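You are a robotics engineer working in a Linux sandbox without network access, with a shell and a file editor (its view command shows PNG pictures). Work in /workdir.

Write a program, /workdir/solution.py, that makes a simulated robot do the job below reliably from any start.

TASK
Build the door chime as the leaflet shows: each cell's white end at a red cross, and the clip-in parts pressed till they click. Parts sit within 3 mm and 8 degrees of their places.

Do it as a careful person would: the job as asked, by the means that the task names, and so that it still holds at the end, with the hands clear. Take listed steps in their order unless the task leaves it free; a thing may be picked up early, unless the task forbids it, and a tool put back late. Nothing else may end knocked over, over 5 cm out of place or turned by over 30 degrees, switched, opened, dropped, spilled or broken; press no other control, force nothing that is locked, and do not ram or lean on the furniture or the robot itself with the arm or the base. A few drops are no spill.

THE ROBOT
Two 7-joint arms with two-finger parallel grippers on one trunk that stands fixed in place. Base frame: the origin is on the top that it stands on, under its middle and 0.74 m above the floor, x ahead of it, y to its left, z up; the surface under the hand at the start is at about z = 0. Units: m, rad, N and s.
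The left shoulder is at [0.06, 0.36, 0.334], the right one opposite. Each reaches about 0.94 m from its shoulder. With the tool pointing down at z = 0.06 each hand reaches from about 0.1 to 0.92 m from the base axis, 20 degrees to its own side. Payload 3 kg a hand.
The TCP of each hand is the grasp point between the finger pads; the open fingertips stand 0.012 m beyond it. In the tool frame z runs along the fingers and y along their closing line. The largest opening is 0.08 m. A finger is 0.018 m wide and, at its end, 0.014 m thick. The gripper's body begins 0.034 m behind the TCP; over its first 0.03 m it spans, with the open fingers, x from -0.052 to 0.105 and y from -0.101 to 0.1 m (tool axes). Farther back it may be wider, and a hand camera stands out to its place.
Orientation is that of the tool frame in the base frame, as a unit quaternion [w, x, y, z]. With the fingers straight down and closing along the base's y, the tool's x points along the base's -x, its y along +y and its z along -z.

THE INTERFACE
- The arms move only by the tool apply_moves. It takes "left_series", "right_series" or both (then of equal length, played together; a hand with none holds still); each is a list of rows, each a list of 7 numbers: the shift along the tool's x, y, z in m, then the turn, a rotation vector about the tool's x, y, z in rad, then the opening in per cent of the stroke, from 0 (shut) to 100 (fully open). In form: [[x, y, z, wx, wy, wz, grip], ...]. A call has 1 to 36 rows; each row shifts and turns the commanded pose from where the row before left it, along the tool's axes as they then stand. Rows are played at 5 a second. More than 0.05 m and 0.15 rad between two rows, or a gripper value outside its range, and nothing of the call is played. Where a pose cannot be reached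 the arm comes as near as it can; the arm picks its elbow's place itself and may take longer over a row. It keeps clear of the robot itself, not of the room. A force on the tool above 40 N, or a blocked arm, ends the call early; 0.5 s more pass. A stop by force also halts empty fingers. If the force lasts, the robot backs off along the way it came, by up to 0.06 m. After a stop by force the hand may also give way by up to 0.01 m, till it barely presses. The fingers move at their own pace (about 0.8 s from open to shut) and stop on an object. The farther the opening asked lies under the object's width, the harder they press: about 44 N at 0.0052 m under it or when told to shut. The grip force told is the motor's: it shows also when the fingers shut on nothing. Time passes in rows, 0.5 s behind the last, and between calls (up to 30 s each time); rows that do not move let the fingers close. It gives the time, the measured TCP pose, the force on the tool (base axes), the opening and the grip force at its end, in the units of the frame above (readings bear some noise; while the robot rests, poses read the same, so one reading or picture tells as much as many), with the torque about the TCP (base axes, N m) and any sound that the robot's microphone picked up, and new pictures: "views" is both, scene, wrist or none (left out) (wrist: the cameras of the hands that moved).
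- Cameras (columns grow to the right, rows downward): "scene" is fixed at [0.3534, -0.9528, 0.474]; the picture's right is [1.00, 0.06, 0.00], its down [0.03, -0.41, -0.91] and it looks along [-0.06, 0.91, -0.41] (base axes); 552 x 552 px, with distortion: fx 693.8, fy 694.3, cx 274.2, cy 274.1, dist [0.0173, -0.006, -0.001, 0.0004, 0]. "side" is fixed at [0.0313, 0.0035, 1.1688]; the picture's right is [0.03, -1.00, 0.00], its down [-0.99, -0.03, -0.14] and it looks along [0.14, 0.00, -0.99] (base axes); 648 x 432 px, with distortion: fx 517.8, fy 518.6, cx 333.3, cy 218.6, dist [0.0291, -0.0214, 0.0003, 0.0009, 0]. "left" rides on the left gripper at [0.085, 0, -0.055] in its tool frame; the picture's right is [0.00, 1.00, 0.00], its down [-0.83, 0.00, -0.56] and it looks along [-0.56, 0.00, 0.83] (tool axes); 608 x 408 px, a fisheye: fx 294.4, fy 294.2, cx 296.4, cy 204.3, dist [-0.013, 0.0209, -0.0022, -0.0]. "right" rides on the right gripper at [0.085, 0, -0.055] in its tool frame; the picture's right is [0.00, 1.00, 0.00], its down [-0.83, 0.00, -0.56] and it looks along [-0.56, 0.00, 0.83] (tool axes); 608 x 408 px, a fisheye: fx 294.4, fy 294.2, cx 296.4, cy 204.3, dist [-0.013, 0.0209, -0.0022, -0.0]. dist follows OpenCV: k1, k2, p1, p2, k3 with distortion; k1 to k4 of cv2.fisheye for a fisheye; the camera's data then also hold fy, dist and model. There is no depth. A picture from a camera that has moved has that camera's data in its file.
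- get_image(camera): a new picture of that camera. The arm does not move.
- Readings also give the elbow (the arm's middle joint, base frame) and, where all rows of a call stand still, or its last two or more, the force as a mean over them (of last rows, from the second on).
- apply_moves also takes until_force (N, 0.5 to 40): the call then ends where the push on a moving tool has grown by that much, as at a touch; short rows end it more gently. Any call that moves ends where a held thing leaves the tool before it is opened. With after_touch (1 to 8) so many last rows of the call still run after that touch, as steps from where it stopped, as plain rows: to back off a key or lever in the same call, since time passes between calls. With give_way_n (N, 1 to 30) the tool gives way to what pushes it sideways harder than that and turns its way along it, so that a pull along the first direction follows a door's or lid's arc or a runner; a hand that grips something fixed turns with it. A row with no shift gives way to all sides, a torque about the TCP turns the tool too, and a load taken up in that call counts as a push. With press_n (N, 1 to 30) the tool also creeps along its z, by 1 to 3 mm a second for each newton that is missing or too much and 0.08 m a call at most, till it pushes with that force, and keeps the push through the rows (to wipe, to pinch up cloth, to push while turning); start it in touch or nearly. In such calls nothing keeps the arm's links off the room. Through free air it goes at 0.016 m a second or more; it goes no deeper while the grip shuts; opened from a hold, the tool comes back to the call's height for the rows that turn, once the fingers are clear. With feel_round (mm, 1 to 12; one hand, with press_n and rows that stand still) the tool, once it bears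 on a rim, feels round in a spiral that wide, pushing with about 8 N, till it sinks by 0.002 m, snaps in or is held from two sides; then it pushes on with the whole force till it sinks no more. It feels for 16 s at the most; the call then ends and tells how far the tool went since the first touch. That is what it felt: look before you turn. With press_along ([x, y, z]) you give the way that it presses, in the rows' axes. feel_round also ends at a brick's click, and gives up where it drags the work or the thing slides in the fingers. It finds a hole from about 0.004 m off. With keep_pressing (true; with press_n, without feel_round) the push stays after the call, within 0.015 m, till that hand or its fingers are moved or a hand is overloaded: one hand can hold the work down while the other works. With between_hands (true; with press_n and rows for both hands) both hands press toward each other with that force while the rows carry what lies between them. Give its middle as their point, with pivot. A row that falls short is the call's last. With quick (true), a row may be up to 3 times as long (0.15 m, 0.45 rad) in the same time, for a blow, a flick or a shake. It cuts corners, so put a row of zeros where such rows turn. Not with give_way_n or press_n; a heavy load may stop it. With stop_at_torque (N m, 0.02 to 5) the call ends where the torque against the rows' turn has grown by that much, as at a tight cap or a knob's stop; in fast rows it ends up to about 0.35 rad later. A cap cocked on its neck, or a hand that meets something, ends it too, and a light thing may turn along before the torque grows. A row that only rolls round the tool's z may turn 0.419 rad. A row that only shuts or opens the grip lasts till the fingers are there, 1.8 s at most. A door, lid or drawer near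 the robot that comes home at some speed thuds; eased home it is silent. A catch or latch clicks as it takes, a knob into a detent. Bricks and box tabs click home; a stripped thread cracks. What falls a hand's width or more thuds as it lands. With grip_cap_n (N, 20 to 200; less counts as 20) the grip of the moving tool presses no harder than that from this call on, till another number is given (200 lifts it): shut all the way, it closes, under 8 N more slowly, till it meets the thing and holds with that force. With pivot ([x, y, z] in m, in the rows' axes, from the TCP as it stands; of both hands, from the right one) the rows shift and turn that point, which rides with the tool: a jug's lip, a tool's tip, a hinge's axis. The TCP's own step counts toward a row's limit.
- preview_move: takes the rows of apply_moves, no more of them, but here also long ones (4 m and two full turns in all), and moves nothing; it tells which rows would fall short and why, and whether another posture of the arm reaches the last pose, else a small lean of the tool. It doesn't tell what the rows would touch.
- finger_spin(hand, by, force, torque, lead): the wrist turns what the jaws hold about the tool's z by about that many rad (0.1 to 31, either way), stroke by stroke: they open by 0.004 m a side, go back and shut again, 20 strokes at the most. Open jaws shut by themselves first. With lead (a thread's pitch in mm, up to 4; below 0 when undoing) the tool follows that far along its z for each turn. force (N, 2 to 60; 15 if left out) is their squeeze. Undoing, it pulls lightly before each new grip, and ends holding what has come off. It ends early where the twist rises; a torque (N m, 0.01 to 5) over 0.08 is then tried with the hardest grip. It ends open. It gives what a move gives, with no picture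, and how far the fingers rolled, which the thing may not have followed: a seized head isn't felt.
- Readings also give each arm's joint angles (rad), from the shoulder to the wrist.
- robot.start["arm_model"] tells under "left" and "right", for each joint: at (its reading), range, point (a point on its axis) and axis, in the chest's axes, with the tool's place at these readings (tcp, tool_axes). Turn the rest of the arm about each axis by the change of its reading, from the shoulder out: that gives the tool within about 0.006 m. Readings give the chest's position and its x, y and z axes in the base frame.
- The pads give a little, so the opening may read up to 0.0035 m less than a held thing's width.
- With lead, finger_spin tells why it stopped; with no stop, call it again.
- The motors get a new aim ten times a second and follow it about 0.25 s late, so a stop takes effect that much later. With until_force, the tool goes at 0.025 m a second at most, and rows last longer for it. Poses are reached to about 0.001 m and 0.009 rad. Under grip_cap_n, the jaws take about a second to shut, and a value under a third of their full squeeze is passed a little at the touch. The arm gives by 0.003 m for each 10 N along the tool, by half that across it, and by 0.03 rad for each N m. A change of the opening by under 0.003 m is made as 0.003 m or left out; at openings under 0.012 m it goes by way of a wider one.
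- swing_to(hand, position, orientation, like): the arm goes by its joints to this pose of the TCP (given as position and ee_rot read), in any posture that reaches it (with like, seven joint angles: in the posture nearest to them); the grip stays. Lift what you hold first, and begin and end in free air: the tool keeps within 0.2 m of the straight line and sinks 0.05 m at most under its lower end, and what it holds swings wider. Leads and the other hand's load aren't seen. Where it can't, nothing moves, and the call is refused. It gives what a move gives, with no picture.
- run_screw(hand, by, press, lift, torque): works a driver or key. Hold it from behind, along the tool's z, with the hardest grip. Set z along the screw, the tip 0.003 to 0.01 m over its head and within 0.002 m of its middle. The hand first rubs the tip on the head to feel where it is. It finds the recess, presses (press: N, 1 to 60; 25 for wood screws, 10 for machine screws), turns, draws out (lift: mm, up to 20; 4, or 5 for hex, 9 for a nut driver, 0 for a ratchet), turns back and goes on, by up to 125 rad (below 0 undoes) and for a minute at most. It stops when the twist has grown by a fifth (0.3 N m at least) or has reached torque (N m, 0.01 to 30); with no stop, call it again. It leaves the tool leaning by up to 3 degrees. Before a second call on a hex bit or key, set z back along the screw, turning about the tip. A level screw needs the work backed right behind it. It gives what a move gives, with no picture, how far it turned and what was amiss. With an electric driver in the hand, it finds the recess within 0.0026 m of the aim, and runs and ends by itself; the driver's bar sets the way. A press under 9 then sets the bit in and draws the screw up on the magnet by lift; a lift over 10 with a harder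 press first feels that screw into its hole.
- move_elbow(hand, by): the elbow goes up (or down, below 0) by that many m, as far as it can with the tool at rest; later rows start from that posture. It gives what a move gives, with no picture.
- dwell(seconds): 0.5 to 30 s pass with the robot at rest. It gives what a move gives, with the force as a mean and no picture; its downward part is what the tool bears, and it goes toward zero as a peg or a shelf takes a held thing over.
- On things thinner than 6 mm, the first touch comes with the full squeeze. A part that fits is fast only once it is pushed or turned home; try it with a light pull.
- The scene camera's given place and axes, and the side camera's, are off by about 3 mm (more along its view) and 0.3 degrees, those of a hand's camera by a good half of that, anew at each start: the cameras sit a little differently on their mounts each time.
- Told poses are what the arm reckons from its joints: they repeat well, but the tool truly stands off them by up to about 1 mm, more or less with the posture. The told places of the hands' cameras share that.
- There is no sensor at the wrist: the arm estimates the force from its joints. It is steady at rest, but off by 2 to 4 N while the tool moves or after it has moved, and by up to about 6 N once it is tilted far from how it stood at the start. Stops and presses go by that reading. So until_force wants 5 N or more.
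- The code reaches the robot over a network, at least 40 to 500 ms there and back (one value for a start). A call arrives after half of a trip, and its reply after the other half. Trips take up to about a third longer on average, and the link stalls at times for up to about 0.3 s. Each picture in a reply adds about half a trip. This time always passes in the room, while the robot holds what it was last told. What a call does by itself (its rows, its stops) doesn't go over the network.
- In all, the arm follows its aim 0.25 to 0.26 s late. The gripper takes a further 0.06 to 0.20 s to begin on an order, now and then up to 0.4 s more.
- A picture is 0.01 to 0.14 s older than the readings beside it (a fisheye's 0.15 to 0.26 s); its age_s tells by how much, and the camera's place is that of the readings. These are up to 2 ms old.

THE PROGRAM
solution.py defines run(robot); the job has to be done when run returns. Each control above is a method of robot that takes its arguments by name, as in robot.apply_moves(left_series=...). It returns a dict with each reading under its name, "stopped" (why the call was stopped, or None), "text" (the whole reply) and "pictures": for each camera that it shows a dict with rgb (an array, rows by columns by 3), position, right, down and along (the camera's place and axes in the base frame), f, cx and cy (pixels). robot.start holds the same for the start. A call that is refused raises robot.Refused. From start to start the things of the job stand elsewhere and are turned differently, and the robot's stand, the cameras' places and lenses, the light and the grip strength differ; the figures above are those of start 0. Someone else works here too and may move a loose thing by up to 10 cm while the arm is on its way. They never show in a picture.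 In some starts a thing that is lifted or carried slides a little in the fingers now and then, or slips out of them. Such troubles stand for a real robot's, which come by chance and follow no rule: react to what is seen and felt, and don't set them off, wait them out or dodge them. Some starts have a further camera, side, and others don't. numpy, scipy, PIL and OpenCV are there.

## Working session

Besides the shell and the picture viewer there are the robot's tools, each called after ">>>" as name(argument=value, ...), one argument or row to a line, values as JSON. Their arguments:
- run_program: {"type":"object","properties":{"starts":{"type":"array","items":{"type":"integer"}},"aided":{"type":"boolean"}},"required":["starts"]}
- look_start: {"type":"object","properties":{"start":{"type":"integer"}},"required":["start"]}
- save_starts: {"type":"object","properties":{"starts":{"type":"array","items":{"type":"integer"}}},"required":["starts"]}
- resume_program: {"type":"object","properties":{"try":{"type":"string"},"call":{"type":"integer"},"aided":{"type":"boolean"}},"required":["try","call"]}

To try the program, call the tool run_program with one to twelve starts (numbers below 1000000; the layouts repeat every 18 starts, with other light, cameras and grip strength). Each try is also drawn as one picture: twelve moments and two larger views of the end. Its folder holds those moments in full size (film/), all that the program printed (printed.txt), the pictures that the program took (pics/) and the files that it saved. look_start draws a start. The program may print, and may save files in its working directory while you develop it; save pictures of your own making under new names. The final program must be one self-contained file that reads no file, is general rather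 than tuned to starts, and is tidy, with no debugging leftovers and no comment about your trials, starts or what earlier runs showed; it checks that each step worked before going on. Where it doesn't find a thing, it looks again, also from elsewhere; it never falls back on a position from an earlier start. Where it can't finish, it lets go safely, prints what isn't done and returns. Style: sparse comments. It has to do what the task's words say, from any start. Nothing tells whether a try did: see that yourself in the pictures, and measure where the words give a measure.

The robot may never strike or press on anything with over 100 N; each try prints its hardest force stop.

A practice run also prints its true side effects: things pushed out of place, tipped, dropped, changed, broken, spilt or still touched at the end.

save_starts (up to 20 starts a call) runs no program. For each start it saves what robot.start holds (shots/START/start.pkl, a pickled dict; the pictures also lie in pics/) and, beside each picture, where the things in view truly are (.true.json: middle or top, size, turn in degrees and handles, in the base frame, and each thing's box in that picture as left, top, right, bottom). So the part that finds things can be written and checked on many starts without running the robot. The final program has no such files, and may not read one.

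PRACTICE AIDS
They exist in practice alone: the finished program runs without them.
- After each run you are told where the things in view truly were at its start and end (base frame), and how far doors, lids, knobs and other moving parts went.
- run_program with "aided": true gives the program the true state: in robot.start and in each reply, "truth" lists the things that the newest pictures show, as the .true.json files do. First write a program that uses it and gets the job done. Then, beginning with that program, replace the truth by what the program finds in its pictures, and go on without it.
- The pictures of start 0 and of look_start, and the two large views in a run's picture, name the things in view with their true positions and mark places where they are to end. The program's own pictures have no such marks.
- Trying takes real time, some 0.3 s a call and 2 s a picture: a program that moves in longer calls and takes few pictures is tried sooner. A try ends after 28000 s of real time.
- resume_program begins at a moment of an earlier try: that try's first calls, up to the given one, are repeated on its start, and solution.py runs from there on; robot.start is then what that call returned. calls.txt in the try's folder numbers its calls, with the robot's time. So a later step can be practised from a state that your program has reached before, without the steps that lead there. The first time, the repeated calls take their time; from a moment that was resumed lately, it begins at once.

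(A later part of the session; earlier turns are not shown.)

```bash
cd /workdir && grep -n -E "bar mount|toward" runs/028_start129/log.txt | cut -c1-170 | head -70; cat rp.py
```

```text
65: 242.3     . toward  cpu 12.7 True
261: 747.1 inspect bar mount <bar mount (1 0 0) 0.879 0.298 0.23 False>
262: 747.1 move bar mount left (490.6 179.7 8.0 mm) (1 0 0) -> (324.2 -230.0 8.0 mm) (1 0 0) False False
269: 769.3 move bar mount right (329.8 -240.1 8.0 mm) (1 0 0) -> (330.0 -240.0 0.0 mm) (0 0 1) False False
277: 802.9 move bar mount left (329.2 -239.2 11.5 mm) (0 0 1) -> (293.0 -33.6 7.0 mm) (0 0 1) True False
290: 839.1 inspect bar mount <bar mount (1 0 0) 0.695 0.273 0.0729 False>
291: 839.1 move bar mount left (491.2 91.4 8.0 mm) (1 0 0) -> (318.5 -260.0 8.0 mm) (1 0 0) False False
299: 858.8 move bar mount right (330.3 -260.2 8.0 mm) (1 0 0) -> (330.0 -260.0 0.0 mm) (0 0 1) False False
306: 891.5 move bar mount left (329.8 -260.2 11.5 mm) (0 0 1) -> (295.2 76.0 7.0 mm) (0 0 1) True False
326: 956.9 inspect bar mount <bar mount (1 0 0) 0.907 0.239 0.139 False>
327: 956.9 move bar mount right (252.9 226.5 8.0 mm) (1 0 0) -> (330.0 -260.0 0.0 mm) (0 0 1) False False
335: 977.5 move bar mount left (330.0 -260.9 11.5 mm) (0 0 1) -> (393.6 -28.4 7.0 mm) (0 0 1) True False
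350:1028.5 inspect bar mount <bar mount (1 0 0) 1 0.242 0.131 False>
351:1028.5     . toward  cpu 3.87 True
352:1040.9 PRINT no way to bring the bar mount to its place; trying again
354:1063.9 inspect bar mount <bar mount (1 0 0) 1 0.243 0.123 False>
355:1074.8 PRINT no way to bring the bar mount to its place; trying again
357:1096.9 inspect bar mount <bar mount (1 0 0) 0.978 0.247 0.136 False>
358:1107.8 PRINT no way to bring the bar mount to its place; trying again
360:1129.9 inspect bar mount <bar mount (1 0 0) 1 0.254 0.138 False>
361:1139.3 PRINT no way to bring the bar mount to its place; trying again
363:1163.6 inspect bar mount <bar mount (1 0 0) 1 0.24 0.101 False>
364:1175.6 PRINT no way to bring the bar mount to its place; trying again
366:1198.3 inspect bar mount <bar mount (1 0 0) 1 0.25 0.151 False>
367:1208.9 PRINT no way to bring the bar mount to its place; trying again
369:1233.3 inspect bar mount <bar mount (1 0 0) 1 0.253 0.123 False>
370:1243.4 PRINT no way to bring the bar mount to its place; trying again
372:1268.1 inspect bar mount <bar mount (1 0 0) 1 0.251 0.142 False>
373:1277.7 PRINT no way to bring the bar mount to its place; trying again
375:1301.2 inspect bar mount <bar mount (1 0 0) 0.978 0.241 0.12 False>
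376:1311.1 PRINT no way to bring the bar mount to its place; trying again
378:1335.4 inspect bar mount <bar mount (1 0 0) 0.978 0.25 0.13 False>
379:1347.9 PRINT no way to bring the bar mount to its place; trying again
381:1371.2 inspect bar mount <bar mount (1 0 0) 1 0.249 0.135 False>
382:1382.3     . toward  cpu 3.06 True
383:1382.3 PRINT no way to bring the bar mount to its place; trying again
385:1406.1 inspect bar mount <bar mount (1 0 0) 1 0.246 0.12 False>
386:1417.7     . toward  cpu 3.04 True
387:1417.7 PRINT no way to bring the bar mount to its place; trying again
389:1442.5 inspect bar mount <bar mount (1 0 0) 1 0.244 0.119 False>
390:1454.2 move bar mount right (125.1 261.7 8.0 mm) (1 0 0) -> (335.7 -270.0 8.0 mm) (1 0 0) False False
394:1470.9 PRINT the fingers met something on their way to the bar mount; trying again
397:1490.1 inspect bar mount <bar mount (1 0 0) 0.958 0.256 0.112 False>
398:1500.4     . toward  cpu 3.44 True
399:1500.4     . toward  cpu 3.37 True
400:1500.4 PRINT no way to bring the bar mount to its place; trying again
402:1542.4 inspect bar mount <bar mount (1 0 0) 0.957 0.25 0.107 False>
403:1554.0     . toward  cpu 3.27 True
404:1554.0     . toward  cpu 3.32 True
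405:1554.0 PRINT no way to bring the bar mount to its place; trying again
406:1554.0 PRINT Stopped, as no way to bring the bar mount to its place. Not fitted: bar mount, long tone bar, short tone bar.
"""rebuild the bench of a real run at view n"""
from dev import *
import types,sys,time
st=pickle.load(open('shots/0/start.pkl','rb'))
def rebuild(d,n):
    b=Builder(types.SimpleNamespace(start=st))
    views=[loadv(f'{d}/v{i:03d}.pkl') for i in range(8)]
    v14=loadv(f'{d}/v014.pkl'); b.plate,b.leaflet=v14.d['plate'],v14.d['leaflet']
    for a in b.arms: a.angles=a.parking; a.pose=a.chain.links(a.parking)[7]
    b.chart_table(views)
    v=loadv(f'{d}/v{n:03d}.pkl'); b.plate=v.d['plate']
    b.loose=[Part(KINDS[k],p) for k,p in v.d['loose']]; b.seated=[(KINDS[k],s) for k,s in v.d['seated']]
    b.allows=lambda arm,tool: hand_boxes(.03).carried(np.array([tool,shifted(tool,.05*EZ)])).gaps(TRUNK).min()>.02
    return b
if __name__=='__main__':
    b=rebuild(sys.argv[1],int(sys.argv[2]))
    for p in b.loose: print(p.kind.name,(p.centre*1e3).round(),up_axis(p.pose),np.arctan2(p.pose[1,0],p.pose[0,0])/DEG)
    for c in b.clutter: print('clutter',c.centres*1e3,c.halves*1e3)
    kind,place=b.steps_left()[0]; part=[p for p in b.loose if p.kind is kind][0]; part.checked=True
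    for easy in (True,False):
        t=time.process_time(); pl=Planner(b,part,easy=easy); m=pl.toward(place)
        print('spots',[(s[:2]*1e3).round().tolist() for s in pl.spots])
        print(easy,m and (m.arm.side,m.pose[:3,3]*1e3,m.seat is not None),'seatings',[(x.arm.side,x.grip.across) for x in pl.last_moves],len(pl.reached),sum(pl.reached.values()),time.process_time()-t)
```

```bash
cd /workdir && export OMP_NUM_THREADS=1; ./lb.sh 028_start132 1280 1420; echo; ./lb.sh 028_start129 1440 1500; sed -n 345,351p runs/028_start129/log.txt; grep -n "\[v" runs/028_start132/log.txt | awk '$2>1280 && $2<1425' | cut -c1-60 | tr '\n' ';'
```

```text
1284.1 inspect bar mount <bar mount (0 1 0) 0.982 0.252 0.0361 False> [v130]l
1287.2 inspect bar mount <bar mount (0 1 0) 0.64 0.255 0.000821 False> [v131]l
1292.1 inspect bar mount <bar mount (0 1 0) 0.718 0.263 0.021 False> [v132]l
1292.1 move bar mount left (263.0 -232.9 9.0 mm) (0 1 0) -> (318.5 420.0 8.0 mm) (-1 -0 -0) False False 
1296.4 locate [-0.5 -1.1 0.0 mm | 0.0 0.0 0.4 deg] 0.873 [v133]l
1300.0 at part [-0.1 0.4 0.0 mm | 0.1 0.1 -0.1 deg] 
1301.4 width -0.002 
1317.3 put [0.0 0.1 0.1 mm | -0.1 -0.1 -0.0 deg] [v134]l
1319.3 move bar mount left (330.0 420.1 8.0 mm) (-1 -0 -0) -> (550.0 300.0 0.0 mm) (0 0 1) False False 
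1325.8 locate [-2.1 0.4 0.0 mm | 0.0 -0.0 0.1 deg] 0.86 [v135]l
1329.2 at part [0.9 0.1 0.4 mm | -0.0 0.0 0.3 deg] 
1330.4 width -0.0015 
1340.9 put [0.1 -0.2 -0.9 mm | 0.1 0.1 -0.2 deg] [v136]l
1342.7 move bar mount left (550.1 299.8 11.5 mm) (0 0 1) -> (342.2 66.5 7.0 mm) (0 0 1) True False 
1359.7 locate [0.1 0.2 -0.0 mm | 0.0 0.0 -0.4 deg] 1 [v137]l
1363.1 at part [0.9 0.1 -0.1 mm | -0.0 -0.1 -0.0 deg] 
1364.5 width -0.0013 
1364.5 hold [-0.2 -0.2 0.0 mm | -0.0 -0.0 -0.0 deg] 0.455 [v138]l
1375.7 hold [-0.3 0.1 0.0 mm | 0.0 0.0 0.0 deg] 0.944 [v139]l
1375.7 plate [-1.0 1.0 -0.5 mm | 0.0 -0.0 -0.0 deg] 0.615 
1382.5    stop r17 changed by as much as was asked[-1.6, 0.6, -1.6] z 28.0 w 15.4 
1382.5 push 15 [0.1 -0.0 0.0 mm | 0.1 0.2 0.4 deg] False 
1385.0    stop r8 changed by as much as was asked[-4.5, 3.8, 9.1] z 27.9 w 15.5 
1385.0 push 26 [0.1 -0.0 -0.1 mm | -0.0 -0.2 0.0 deg] False 
1387.8    stop r10 passed its limit at 43 N (the readings are from after the stop)[-1.4, 1.8, -1.7] z 27.9 w 15.5 
1387.8 push 37 [-0.3 -0.1 -0.1 mm | 0.1 -0.0 -0.1 deg] False 
1391.1 plate [-0.7 -0.2 0.2 mm | -0.0 -0.0 0.1 deg] 0.61 [v140]l
1396.1    stop r15 changed by as much as was asked[-1.9, 0.8, -1.7] z 42.3 w 0.0 
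1396.1 push 15 [0.4 -1.2 0.0 mm | 0.2 0.3 0.4 deg] False 
1398.5    stop r8 changed by as much as was asked[-3.8, 2.5, 4.4] z 42.5 w 0.0 
1398.5 push 26 [-0.4 0.3 0.2 mm | -0.3 -0.0 -0.2 deg] False 
1401.1    stop r9 passed its limit at 40 N (the readings are from after the stop)[-3.7, 1.5, 3.9] z 42.4 w 0.0 
1401.1 push 37 [-0.1 -0.0 0.1 mm | 0.1 0.0 -0.1 deg] False 
1402.9    stop r5 passed its limit at 48 N (the readings are from after the stop)[-2.2, 0.4, -0.8] z 42.5 w 0.0 
1402.9 push 40 [0.1 -0.2 0.2 mm | 0.1 0.0 -0.1 deg] False 
1404.1 PRINT the bar mount is not home; trying again 
1408.3 plate [0.3 -0.1 -0.6 mm | 0.0 -0.0 0.1 deg] 0.611 [v141]l
1414.2 inspect bar mount <bar mount (-0 -0 -1) 0.639 0.2 0.0501 True> [v142]l
1419.4 inspect bar mount <bar mount (-0 -0 -1) 0.767 0.199 0.252 True> [v143]l
1419.4     . toward  cpu 8.1 True 
1419.4     . toward  cpu 3.15 True 
1419.4 PRINT no way to bring the bar mount to its place; trying again 

1442.5 inspect bar mount <bar mount (1 0 0) 1 0.244 0.119 False> [v113]r
1454.2 move bar mount right (125.1 261.7 8.0 mm) (1 0 0) -> (335.7 -270.0 8.0 mm) (1 0 0) False False 
1469.5 locate [0.7 -0.2 -0.0 mm | -0.0 -0.0 0.1 deg] 0.876 [v114]r
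1470.9 at part [1.0 -0.9 43.7 mm | -0.2 -0.1 -0.4 deg] 
1470.9 PRINT the fingers met something on their way to the bar mount; trying again 
1490.1 inspect bar mount <bar mount (1 0 0) 0.958 0.256 0.112 False> [v116]r
1008.3    stop: stopped in row 18 (left hand): the force on the tool changed by as much as was asked; the commanded pose now lies on the row's line, as far along as the tool got | heard: None | F [0.1, 1.2, 2.3] z 30.5 w 15.6
1008.3 push 15 [0.7 -0.6 2.3 mm | 0.3 -0.1 0.0 deg] False
1010.9    stop: stopped in row 9 (left hand): the force on the tool changed by as much as was asked; the commanded pose now lies on the row's line, as far along as the tool got | heard: snap | F [-0.7, 3.7, 2.9] z 29.2 w 15.6
1010.9 push 26 [-0.2 1.4 1.0 mm | -0.2 0.2 0.0 deg] True
1028.5   [v101] right real 3344 cpu 121
1028.5 inspect bar mount <bar mount (1 0 0) 1 0.242 0.131 False>
1028.5     . toward  cpu 3.87 True
```

```bash
cd /workdir && export OMP_NUM_THREADS=1; cat > tcrop.py <<'E'
from dev import *
import sys
def crop(run,f,name,size=90,scale=3.6):
    p=f'runs/{run.replace("s","_start")}/v{int(f):03d}.pkl'
    v=loadv(p); d=v.d
    poses=[q for n,q in d['loose'] if n==name]+([d['tool']@d['held'][1]] if d['held'] else [])
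    if not poses: poses=[d['plate']@d['seated'][-1][1]]
    cs=[v.project(apply(q,KINDS[name].centre)[None])[0] for q in poses]
    c=min(cs,key=lambda c:np.linalg.norm(c-(300,220)))
    im=cv2.getRectSubPix(np.ascontiguousarray(d['image'][:,:,::-1]),(size,size),tuple(map(float,c)))
    im=cv2.resize((255*(im/255)**.7).astype(np.uint8),None,fx=scale,fy=scale,interpolation=cv2.INTER_CUBIC); cv2.putText(im,f'{run} {f}',(5,20),0,.6,(0,255,255),2); return im
if __name__=='__main__':
    name=sys.argv[1]; size=int(os.environ.get('SZ',90))
    ims=[crop(a.split(':')[0],f,name,size,324/size) for a in sys.argv[2:] for f in a.split(':')[1].split(',')]
    while len(ims)%5: ims.append(ims[0]*0)
    cv2.imwrite('v/a.png',np.vstack([np.hstack(ims[i:i+5]) for i in range(0,len(ims),5)]))
E
python tcrop.py "bar mount" 028s132:130,131,132,133,135,137,138,139,140,142,143,144,145,146,147
```

```text
(no output)
```

View /workdir/v/a.png

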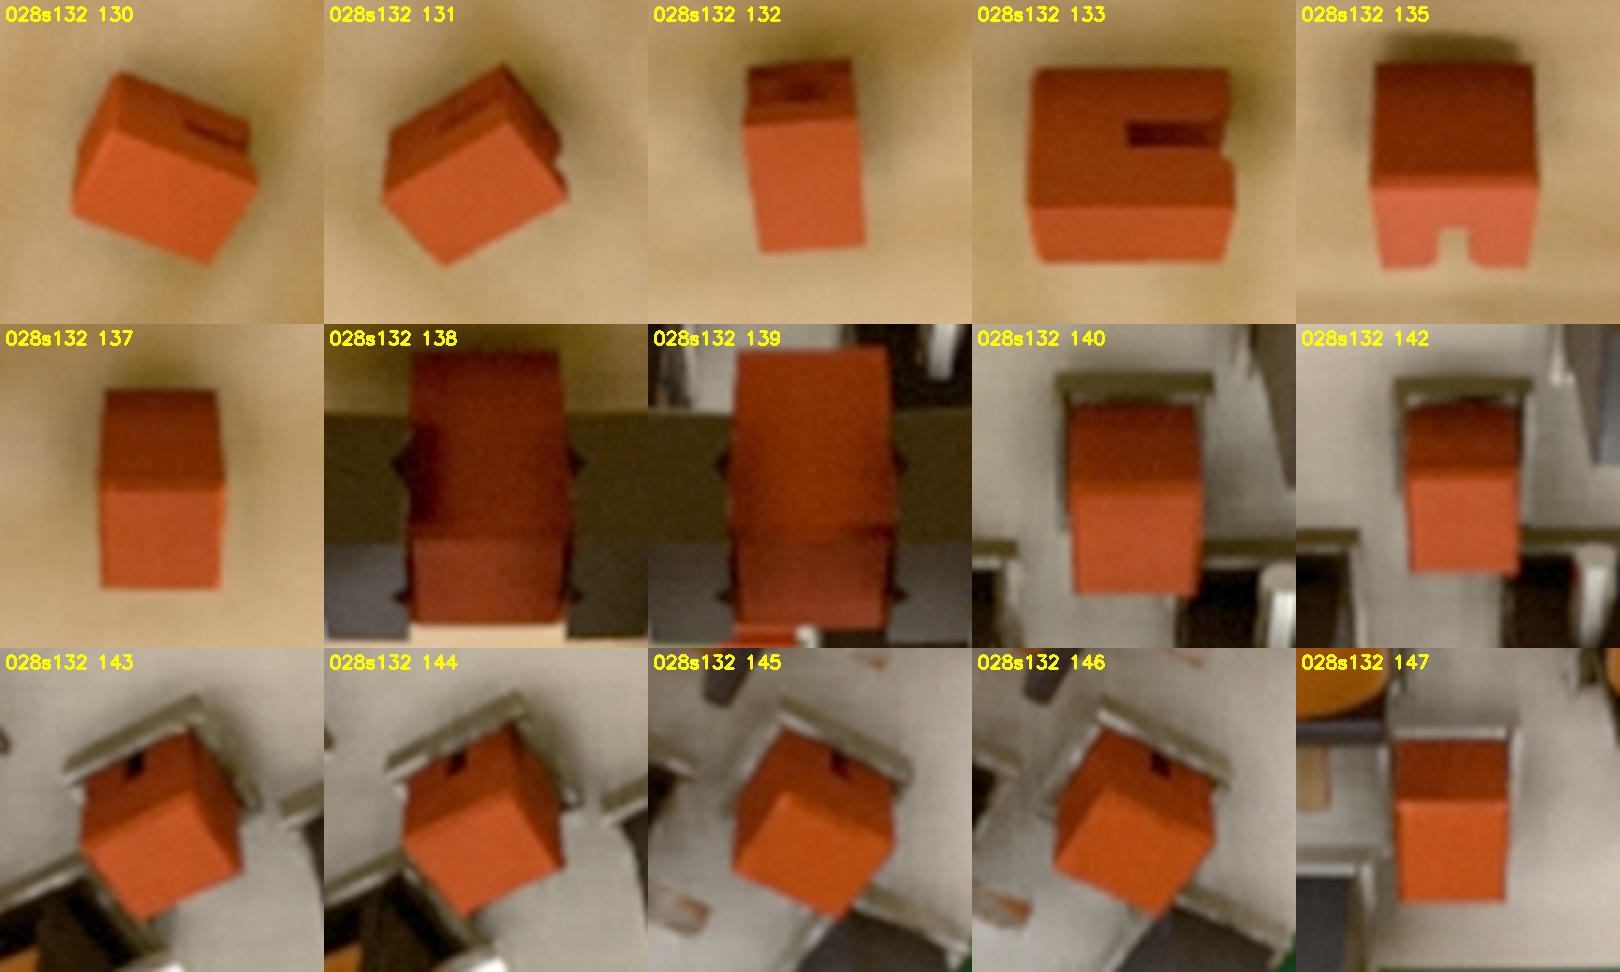

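```bash
cd /workdir && export OMP_NUM_THREADS=1; sed -n 388,396p runs/028_start129/log.txt | cut -c1-330; for r in runs/02[2-7]_start{57,111,39,3}; do [ -f $r/log.txt ] && echo $r && grep -A6 -E "move bar mount \w+ \(12[0-9]\.[0-9] 26" $r/log.txt | cut -c1-150; done; cat src/d_arm.py; python - <<'E'
import pickle,glob
for s in (0,3,21,1,2):
    st=pickle.load(open(f'/workdir/shots/{s}/start.pkl','rb')); print(s,st['chest position'],st['arm_model']['left']['joints'][0] if 'joints' in st['arm_model']['left'] else list(st['arm_model']['left'])[:5])
E
```

```text
1442.5   [v113] right real 5161 cpu 177
1442.5 inspect bar mount <bar mount (1 0 0) 1 0.244 0.119 False>
1454.2 move bar mount right (125.1 261.7 8.0 mm) (1 0 0) -> (335.7 -270.0 8.0 mm) (1 0 0) False False
1469.5   [v114] right real 5245 cpu 180
1469.5 locate [0.7 -0.2 -0.0 mm | -0.0 -0.0 0.1 deg] 0.876
1470.9 at part [1.0 -0.9 43.7 mm | -0.2 -0.1 -0.4 deg]
1470.9 PRINT the fingers met something on their way to the bar mount; trying again
1478.2   [v115] right real 5269 cpu 181
1490.1   [v116] right real 5324 cpu 188
runs/022_start57
 789.2 move bar mount right (128.1 261.0 8.0 mm) (1 0 0) -> (475.7 -470.0 8.0 mm) (1 0 0) False
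 798.7   [v105] right real 4408 cpu 105
 798.7 locate [-0.5 -1.9 -0.0 mm | -0.0 -0.0 -2.1 deg] 0.827
 802.3 at part [-0.8 -0.7 0.8 mm | 0.0 0.2 0.1 deg]
 803.5 width -0.0014
 809.2   [v106] right real 4472 cpu 105
 811.9    stop: stopped in row 11 (right hand): the force on the tool changed by as much as was asked; the commanded pose now lies on the row's line, 
runs/025_start111
 768.2 move bar mount right (126.4 260.8 8.0 mm) (1 0 0) -> (475.7 -470.0 8.0 mm) (1 0 0) False False
 784.4   [v092] right real 2768 cpu 94
 784.4 locate [-1.1 -0.8 -0.0 mm | -0.0 -0.0 -2.0 deg] 0.922
 786.1 at part [1.1 0.0 41.7 mm | 0.0 -0.1 0.9 deg]
 786.1 PRINT the fingers met something on their way to the bar mount; trying again
 793.5   [v093] right real 2794 cpu 94
 812.7   [v094] left real 2855 cpu 102
--
1024.8 move bar mount right (125.9 260.9 8.0 mm) (1 0 0) -> (475.7 -470.0 8.0 mm) (1 0 0) False False
1042.8   [v112] right real 3813 cpu 117
1042.8 locate [-0.1 -0.4 -0.0 mm | -0.0 -0.0 -0.3 deg] 0.948
1046.3 at part [0.2 -0.5 0.8 mm | -0.2 0.3 0.1 deg]
1047.7 width -0.0017
1057.8   [v113] right real 3876 cpu 117
1061.2    stop: stopped in row 11 (right hand): the force on the tool changed by as much as was asked; the commanded pose now lies on the row's line, 
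runs/026_start111


# ---------------------------------------------------------------- the arms' kinematics

LINKS = [frame((length, -np.sin(twist) * offset, np.cos(twist) * offset), rot(twist * EX)) for length, offset, twist in zip(
    (0, 0, 0, 0.0825, -0.0825, 0, 0.088), (0.334, 0, 0.316, 0, 0.384, 0, 0), np.array([0, -1, 1, 1, -1, 1, 1]) * np.pi / 2)]
FLANGE = frame((0, 0, 0.207), rot(np.pi * EZ))
ZERO = np.array([0, 0, 0, 0, 0, np.pi, 0])
STRETCHED, FOLDED = -0.65, -2.84  # The elbow's limit, and the tightest bend at which a swing may end.
DOWN = np.diag([-1.0, 1.0, -1.0])


def spun(angles):
    """Turns about z, as poses."""
    poses = np.zeros(np.shape(angles) + (4, 4)) + np.eye(4)
    poses[..., 0, 0] = poses[..., 1, 1] = np.cos(angles)
    poses[..., 1, 0], poses[..., 0, 1] = np.sin(angles), -np.sin(angles)
    return poses


def twist(angles):
    """Above 0 where the elbow is swung far out or the wrist is turned over."""
    return (np.abs(angles[..., [1, 2, 4]]) - (1.5, 1.6, 1.8)).max(-1)


class Chain:
    """One arm's joints. Angles are those of the link table; readings() gives them as the robot counts them."""

    def __init__(self, side, model):
        mirror = 1 if side == "right" else -1
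        self.base = frame((0.06, -0.36 * mirror, 0))
        self.signs = np.array([mirror, 1, mirror, -1, mirror, -1, mirror])
        self.low, self.high = np.sort(self.angles(np.transpose(model["range"])), 0)
        self.high[3] = STRETCHED

    def angles(self, readings):
        return ZERO + self.signs * np.asarray(readings)

    def readings(self, angles):
        return ((angles - ZERO) * self.signs).tolist()

    def links(self, angles):
        """The poses of the seven links and of the tool."""
        pose, poses, turns = self.base, [], spun(angles)
        for joint, link in enumerate(LINKS):
            pose = pose @ link @ turns[..., joint, :, :]
            poses.append(pose)
        return np.stack(poses + [pose @ FLANGE], -3)

    def outward(self, place):
        return unit((place - self.base[:3, 3]) * [1, 1, 0])

    def slack(self, angles):
        return np.minimum(angles - self.low, self.high - angles).min(-1)

    def postures(self, tool, count=72):
        """All postures that reach a pose of the tool, sampled over the last joint."""
        q7 = np.tile(np.linspace(self.low[6], self.high[6], count), 2)
        wrist = inverse(self.base) @ tool @ inverse(FLANGE) @ spun(-q7) @ inverse(LINKS[6])
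        back = np.einsum("nij,ni->nj", wrist[:, :3, :3], LINKS[0][:3, 3] - wrist[:, :3, 3])
        upper, fore = np.hypot(0.316, 0.0825), np.hypot(0.384, 0.0825)
        with np.errstate(invalid="ignore"):
            inner = np.arccos((upper ** 2 + fore ** 2 - np.sum(back ** 2, 1)) / (2 * upper * fore))
            q4 = inner - np.pi - np.arctan2(0.0825, 0.316) - np.arctan2(0.0825, 0.384)
            forearm = LINKS[2] @ LINKS[3] @ spun(q4) @ LINKS[4]
            shoulder = -np.einsum("nij,ni->nj", forearm[:, :3, :3], forearm[:, :3, 3])
            q6 = np.arctan2(back[:, 0], back[:, 1]) + np.repeat([1, -1], count) * np.arccos(shoulder[:, 2] / np.hypot(*back.T[:2]))
        q6 = (q6 - self.low[5]) % (2 * np.pi) + self.low[5]
        seen = np.einsum("nij,nj->ni", (LINKS[5] @ spun(q6))[:, :3, :3], back) * shoulder[:, :1]
        q5 = -np.arctan2(seen[:, 1], seen[:, 0])
        rest = LINKS[3] @ spun(q4) @ LINKS[4] @ spun(q5) @ LINKS[5] @ spun(q6)
        axes = wrist[:, :3, :3] @ rest[:, :3, :3].transpose(0, 2, 1)
        angles = np.vstack([np.c_[np.arctan2(way * axes[:, 1, 2], way * axes[:, 0, 2]), way * np.arccos(np.clip(axes[:, 2, 2], -1, 1)),
                                  np.arctan2(way * axes[:, 2, 1], -way * axes[:, 2, 0]), q4, q5, q6, q7] for way in (1, -1)])
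        return angles[self.slack(angles) > 0]

    def follow(self, angles, tool):
        """The nearest postures that reach a pose close by."""
        for _ in range(3):
            poses = self.links(angles)
            here, axes = poses[:, 7], poses[:, :7, :3, 2]
            slopes = np.concatenate([np.cross(axes, here[:, None, :3, 3] - poses[:, :7, :3, 3]), axes], 2)
            miss = np.c_[tool[:3, 3] - here[:, :3, 3], 0.5 * np.cross(here[:, :3, :3], tool[None, :3, :3], axis=1).sum(2)]
            pull = np.linalg.solve(slopes.transpose(0, 2, 1) @ slopes + 1e-4 * np.eye(6), miss[..., None])
            angles = angles + (slopes @ pull)[..., 0]
        return angles
0 [0.0001, -0.0, 0.334] ['at', 'range', 'point', 'axis', 'slides']
3 [0.0001, 0.0, 0.3339] ['at', 'range', 'point', 'axis', 'slides']
21 [0.0001, 0.0, 0.3342] ['at', 'range', 'point', 'axis', 'slides']
1 [0.0001, -0.0002, 0.3339] ['at', 'range', 'point', 'axis', 'slides']
2 [-0.0001, -0.0, 0.334] ['at', 'range', 'point', 'axis', 'slides']
```

```bash
cd /workdir && export OMP_NUM_THREADS=1; awk '$2>1025 && $2<1066' runs/028_start129/calls.txt | awk '{print $4}' | uniq -c; python show2.py 028s129:101,113,114,115,116; ./lb.sh 028_start135 0 2000 | grep -n -E "resonator|push|PRINT" | sed -n '/long resonator/,$p' | head -60
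```

```text
      3 apply_moves
      2 swing_to
     47 preview_move
      1 apply_moves
122: 466.3 inspect long resonator <long resonator (0 1 0) 0.886 0.236 0.107 False> [v055]r
123: 466.3 move long resonator right (218.6 295.3 10.1 mm) (0 1 0) -> (327.0 180.0 10.1 mm) (0 1 0) False False 
128: 491.0 move long resonator right (310.0 180.4 10.1 mm) (0 1 0) -> (335.3 -288.5 42.0 mm) (1 0 0) False False 
134: 503.1 PRINT the long resonator did not come along; trying again 
135: 520.2 inspect long resonator <long resonator (0 1 0) 0.993 0.306 0.0928 False> [v060]r
136: 520.2 move long resonator left (304.7 178.1 10.1 mm) (0 1 0) -> (484.7 471.5 42.0 mm) (1 0 0) False False 
141: 552.5 move long resonator left (470.1 479.8 42.0 mm) (1 0 0) -> (484.7 471.5 42.0 mm) (1 0 0) False False 
146: 568.0 move long resonator left (469.3 480.0 42.0 mm) (1 0 0) -> (470.0 480.0 0.0 mm) (0 0 1) False False 
151: 586.3 move long resonator left (469.9 480.5 17.0 mm) (0 0 1) -> (267.0 -32.4 7.0 mm) (0 0 1) True False 
157: 595.9 PRINT the left arm stopped: stopped in row 4 (left hand): the held thing left the tool 
158: 602.1 inspect long resonator <long resonator (-0 -0 -1) 0.901 0.28 0.0526 False> [v070]l
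159: 602.1 move long resonator left (467.8 466.2 17.0 mm) (-0 -0 -1) -> (410.0 497.0 42.0 mm) (-1 -0 -0) False False 
164: 621.2 move long resonator left (410.0 480.6 42.0 mm) (-1 -0 -0) -> (410.0 480.0 0.0 mm) (0 0 1) False False 
169: 644.1 move long resonator left (410.2 480.2 17.0 mm) (0 0 1) -> (267.0 -32.4 7.0 mm) (0 0 1) True False 
177: 665.0 push 15 [0.4 0.0 -0.0 mm | -0.2 0.0 0.2 deg] False 
179: 667.3 push 26 [0.3 -0.3 -0.1 mm | -0.2 -0.0 -0.3 deg] False 
181: 670.1 push 37 [0.1 -0.4 -0.4 mm | -0.0 -0.1 0.1 deg] False 
184: 677.2 push 15 [1.0 0.6 0.1 mm | -0.0 0.3 -0.4 deg] False 
186: 679.4 push 26 [-0.6 -0.0 0.3 mm | -0.1 -0.1 0.1 deg] False 
188: 682.0 push 37 [-0.4 -0.2 -0.1 mm | -0.1 -0.1 0.1 deg] False 
190: 683.6 push 40 [-0.2 -0.6 0.1 mm | 0.0 -0.3 0.1 deg] False 
191: 684.7 PRINT the long resonator is not home; trying again 
193: 718.8 inspect long resonator None [v080]l
194: 723.8 inspect long resonator None [v081]l
195: 730.0 inspect long resonator None [v082]l
196: 730.0 PRINT the long resonator is not where it was; trying again 
197: 754.5 inspect long resonator <long resonator (-0 -0 -1) 0.824 0.114 0.112 True> [v085]l
198: 758.9 inspect long resonator <long resonator (-0 -0 -1) 0.747 0.146 0.088 True> [v086]l
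199: 758.9 move long resonator right (268.2 -32.8 24.3 mm) (-0 -0 -1) -> (358.5 -294.7 42.0 mm) (1 0 0) False False 
204: 793.9 move long resonator left (350.1 -280.4 42.0 mm) (1 0 0) -> (350.0 380.0 0.0 mm) (0 0 1) False False 
209: 830.0 move long resonator left (350.1 380.1 17.0 mm) (0 0 1) -> (310.0 180.0 0.0 mm) (0 0 1) False False 
214: 844.9 move long resonator right (310.6 180.3 17.0 mm) (0 0 1) -> (267.5 -32.3 7.0 mm) (0 0 1) True False 
222: 878.3 push 15 [0.4 0.3 3.9 mm | 0.0 -0.1 0.2 deg] False 
225: 883.8 push 15 [-0.0 -0.1 -0.1 mm | 0.1 0.2 0.2 deg] True 
227: 930.9 inspect short resonator None [v096]r
228: 930.9 PRINT the short resonator is not where it was; trying again 
229: 951.8 inspect short resonator <short resonator (0 1 0) 0.837 0.245 0.121 False> [v097]r
230: 951.8 move short resonator left (327.5 271.4 10.1 mm) (0 1 0) -> (330.0 260.0 0.0 mm) (0 0 1) False False 
235: 992.9 move short resonator right (329.8 259.6 17.0 mm) (0 0 1) -> (421.9 -32.1 7.0 mm) (0 0 1) True False 
243:1025.7 push 15 [-0.2 0.1 3.6 mm | -0.3 -0.0 0.4 deg] False 
246:1031.3 push 15 [0.4 0.6 1.2 mm | 0.2 -0.0 -0.1 deg] False 
248:1033.6 push 26 [-0.1 -0.2 -0.2 mm | -0.1 -0.1 0.4 deg] True 
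255:1056.5 PRINT the right arm stopped: stopped in row 24 (right hand): the held thing left the tool 
270:1109.2 push 15 [0.6 -0.3 1.3 mm | 0.1 -0.1 0.0 deg] False 
272:1111.7 push 26 [-0.1 0.1 -0.1 mm | -0.1 0.1 -0.1 deg] True 
292:1170.2 push 15 [0.1 -0.1 1.0 mm | 0.5 -0.0 0.2 deg] False 
294:1172.5 push 26 [0.3 0.7 -0.1 mm | 0.1 -0.0 0.2 deg] True 
302:1204.4 PRINT the left arm stopped: stopped (left hand): the held thing left the tool 
317:1256.2 push 15 [0.2 -0.0 1.6 mm | -0.2 -0.3 0.1 deg] True 
339:1337.1 push 15 [0.4 0.3 1.3 mm | 0.3 -0.1 0.2 deg] False 
341:1339.5 push 26 [0.1 -0.1 0.1 mm | -0.1 -0.1 -0.4 deg] True 
348:1370.7 PRINT the left arm stopped: stopped in row 7 (left hand): the held thing left the tool 
362:1421.8 push 15 [1.5 0.1 -0.3 mm | -0.1 -0.6 0.1 deg] False 
365:1429.6 push 15 [0.2 0.1 0.1 mm | 0.2 0.2 -0.1 deg] False 
376:1504.4 push 15 [0.3 -0.6 0.1 mm | 0.2 0.0 0.1 deg] False 
379:1513.4 push 15 [0.9 -0.6 -0.1 mm | 0.1 0.1 -0.1 deg] False 
380:1514.5 PRINT The door chime is built. 
```

View /workdir/v/a.png

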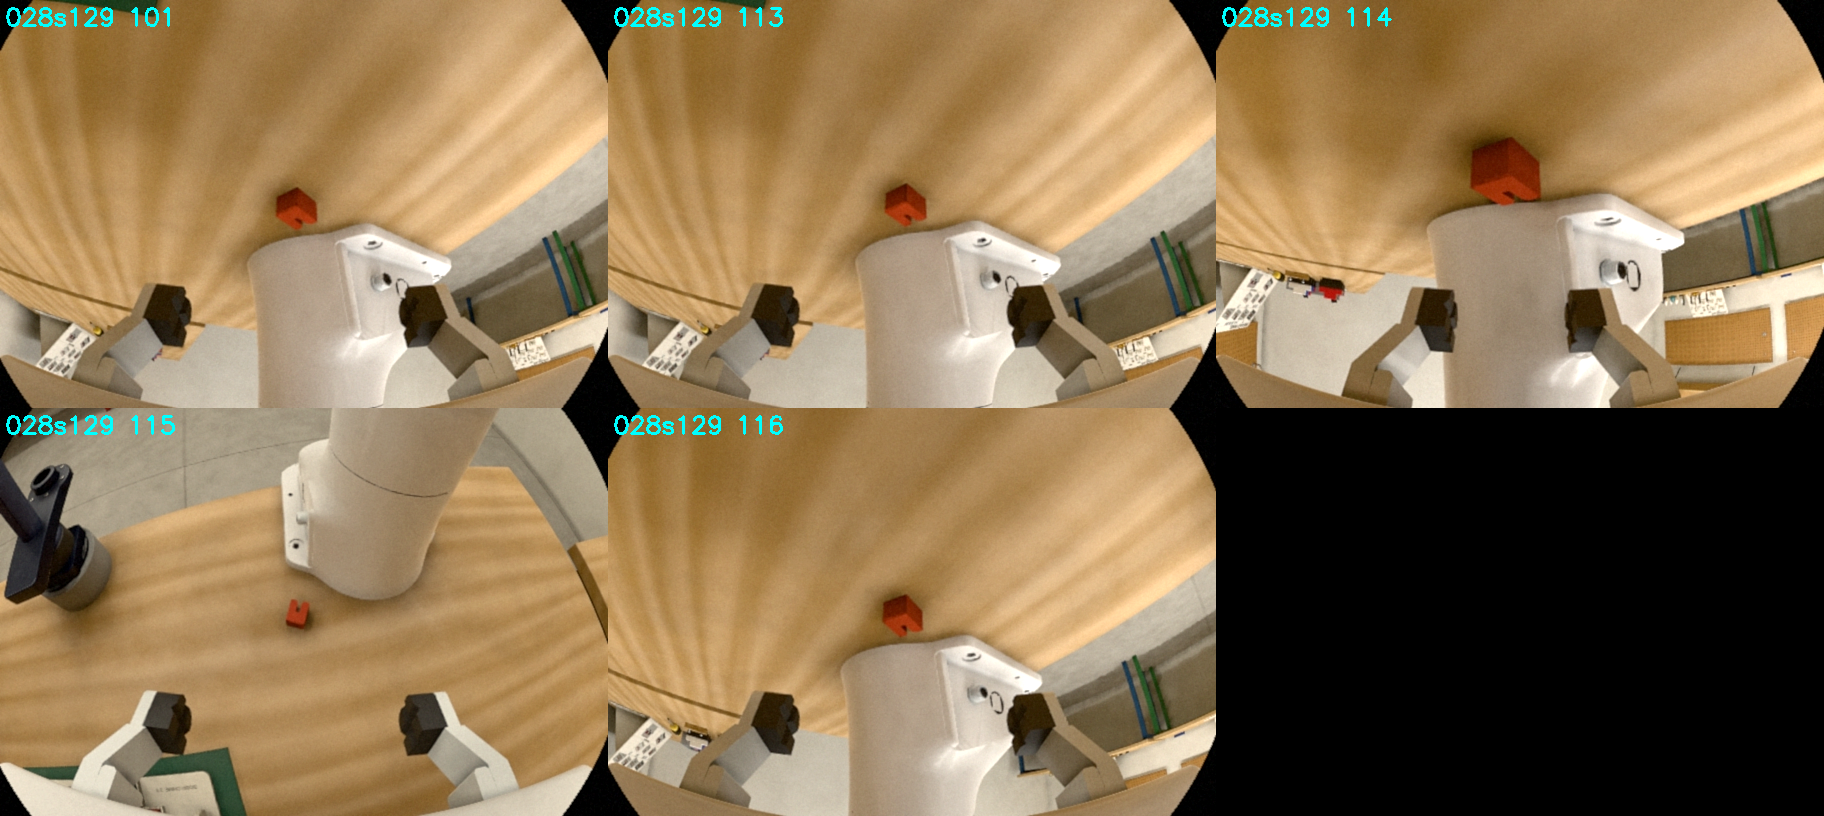

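```bash
cd /workdir; ls; wc -l src/*; cat final.sh build.sh
```

```text
__pycache__
ba.py
bb.py
bc.py
bs.py
build.sh
bundle.py
cal.py
ck.py
crop.py
cs.py
dev.py
dr.py
e1.py
ed.py
exp
fake.py
fake0.py
fb.py
fb2.py
fb3.py
fb4.py
fin.py
final.sh
fk.sh
gt.py
ho.py
kin0.py
l2.sh
lb.sh
lf.py
lg.sh
lib0.py
m_parts.py
m_plate.py
m_plate2.py
m_plate3.py
mc.py
mc2.py
mc3.py
mksub.py
mktruth.py
nw.py
pb.py
pd.py
picks.py
pics
plan_test.py
plate_fit.pkl
plate_fit3.pkl
pt.py
rp.py
runs
sb.py
shots
show.py
show2.py
solution.py
src
src_bak1
src_bak10
src_bak11
src_bak12
src_bak13
src_bak14
src_bak15
src_bak2
src_bak3
src_bak4
src_bak5
src_bak6
src_bak7
src_bak8
src_bak9
start0
sv.py
sv2.py
t1.py
t2.py
t3.py
t4.py
t5.py
t6.py
t7.py
t8.py
t9.py
tcrop.py
truth.py
ts.py
ts2.py
v
vis.py
wg.py
x.py
   133 src/a_geom.py
   126 src/b_models.py
   243 src/c_view.py
   137 src/c_wfind.py
   228 src/c_xchart.py
    86 src/d_arm.py
   119 src/e_room.py
   294 src/f_move.py
   111 src/g_grips.py
   232 src/h_bench.py
   118 src/i_plan.py
   586 src/j_work.py
  2413 total
#!/bin/bash
# joins the sources, without the notes, into solution.py
cat src/*.py | grep -v "^ *note(" > solution.py; python -m py_compile solution.py && wc -l solution.py
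#!/bin/bash
# build.sh [extra files]: joins the sources (and an experiment) into solution.py
cat src/*.py "$@" > solution.py; python -m py_compile solution.py && wc -l solution.py
```

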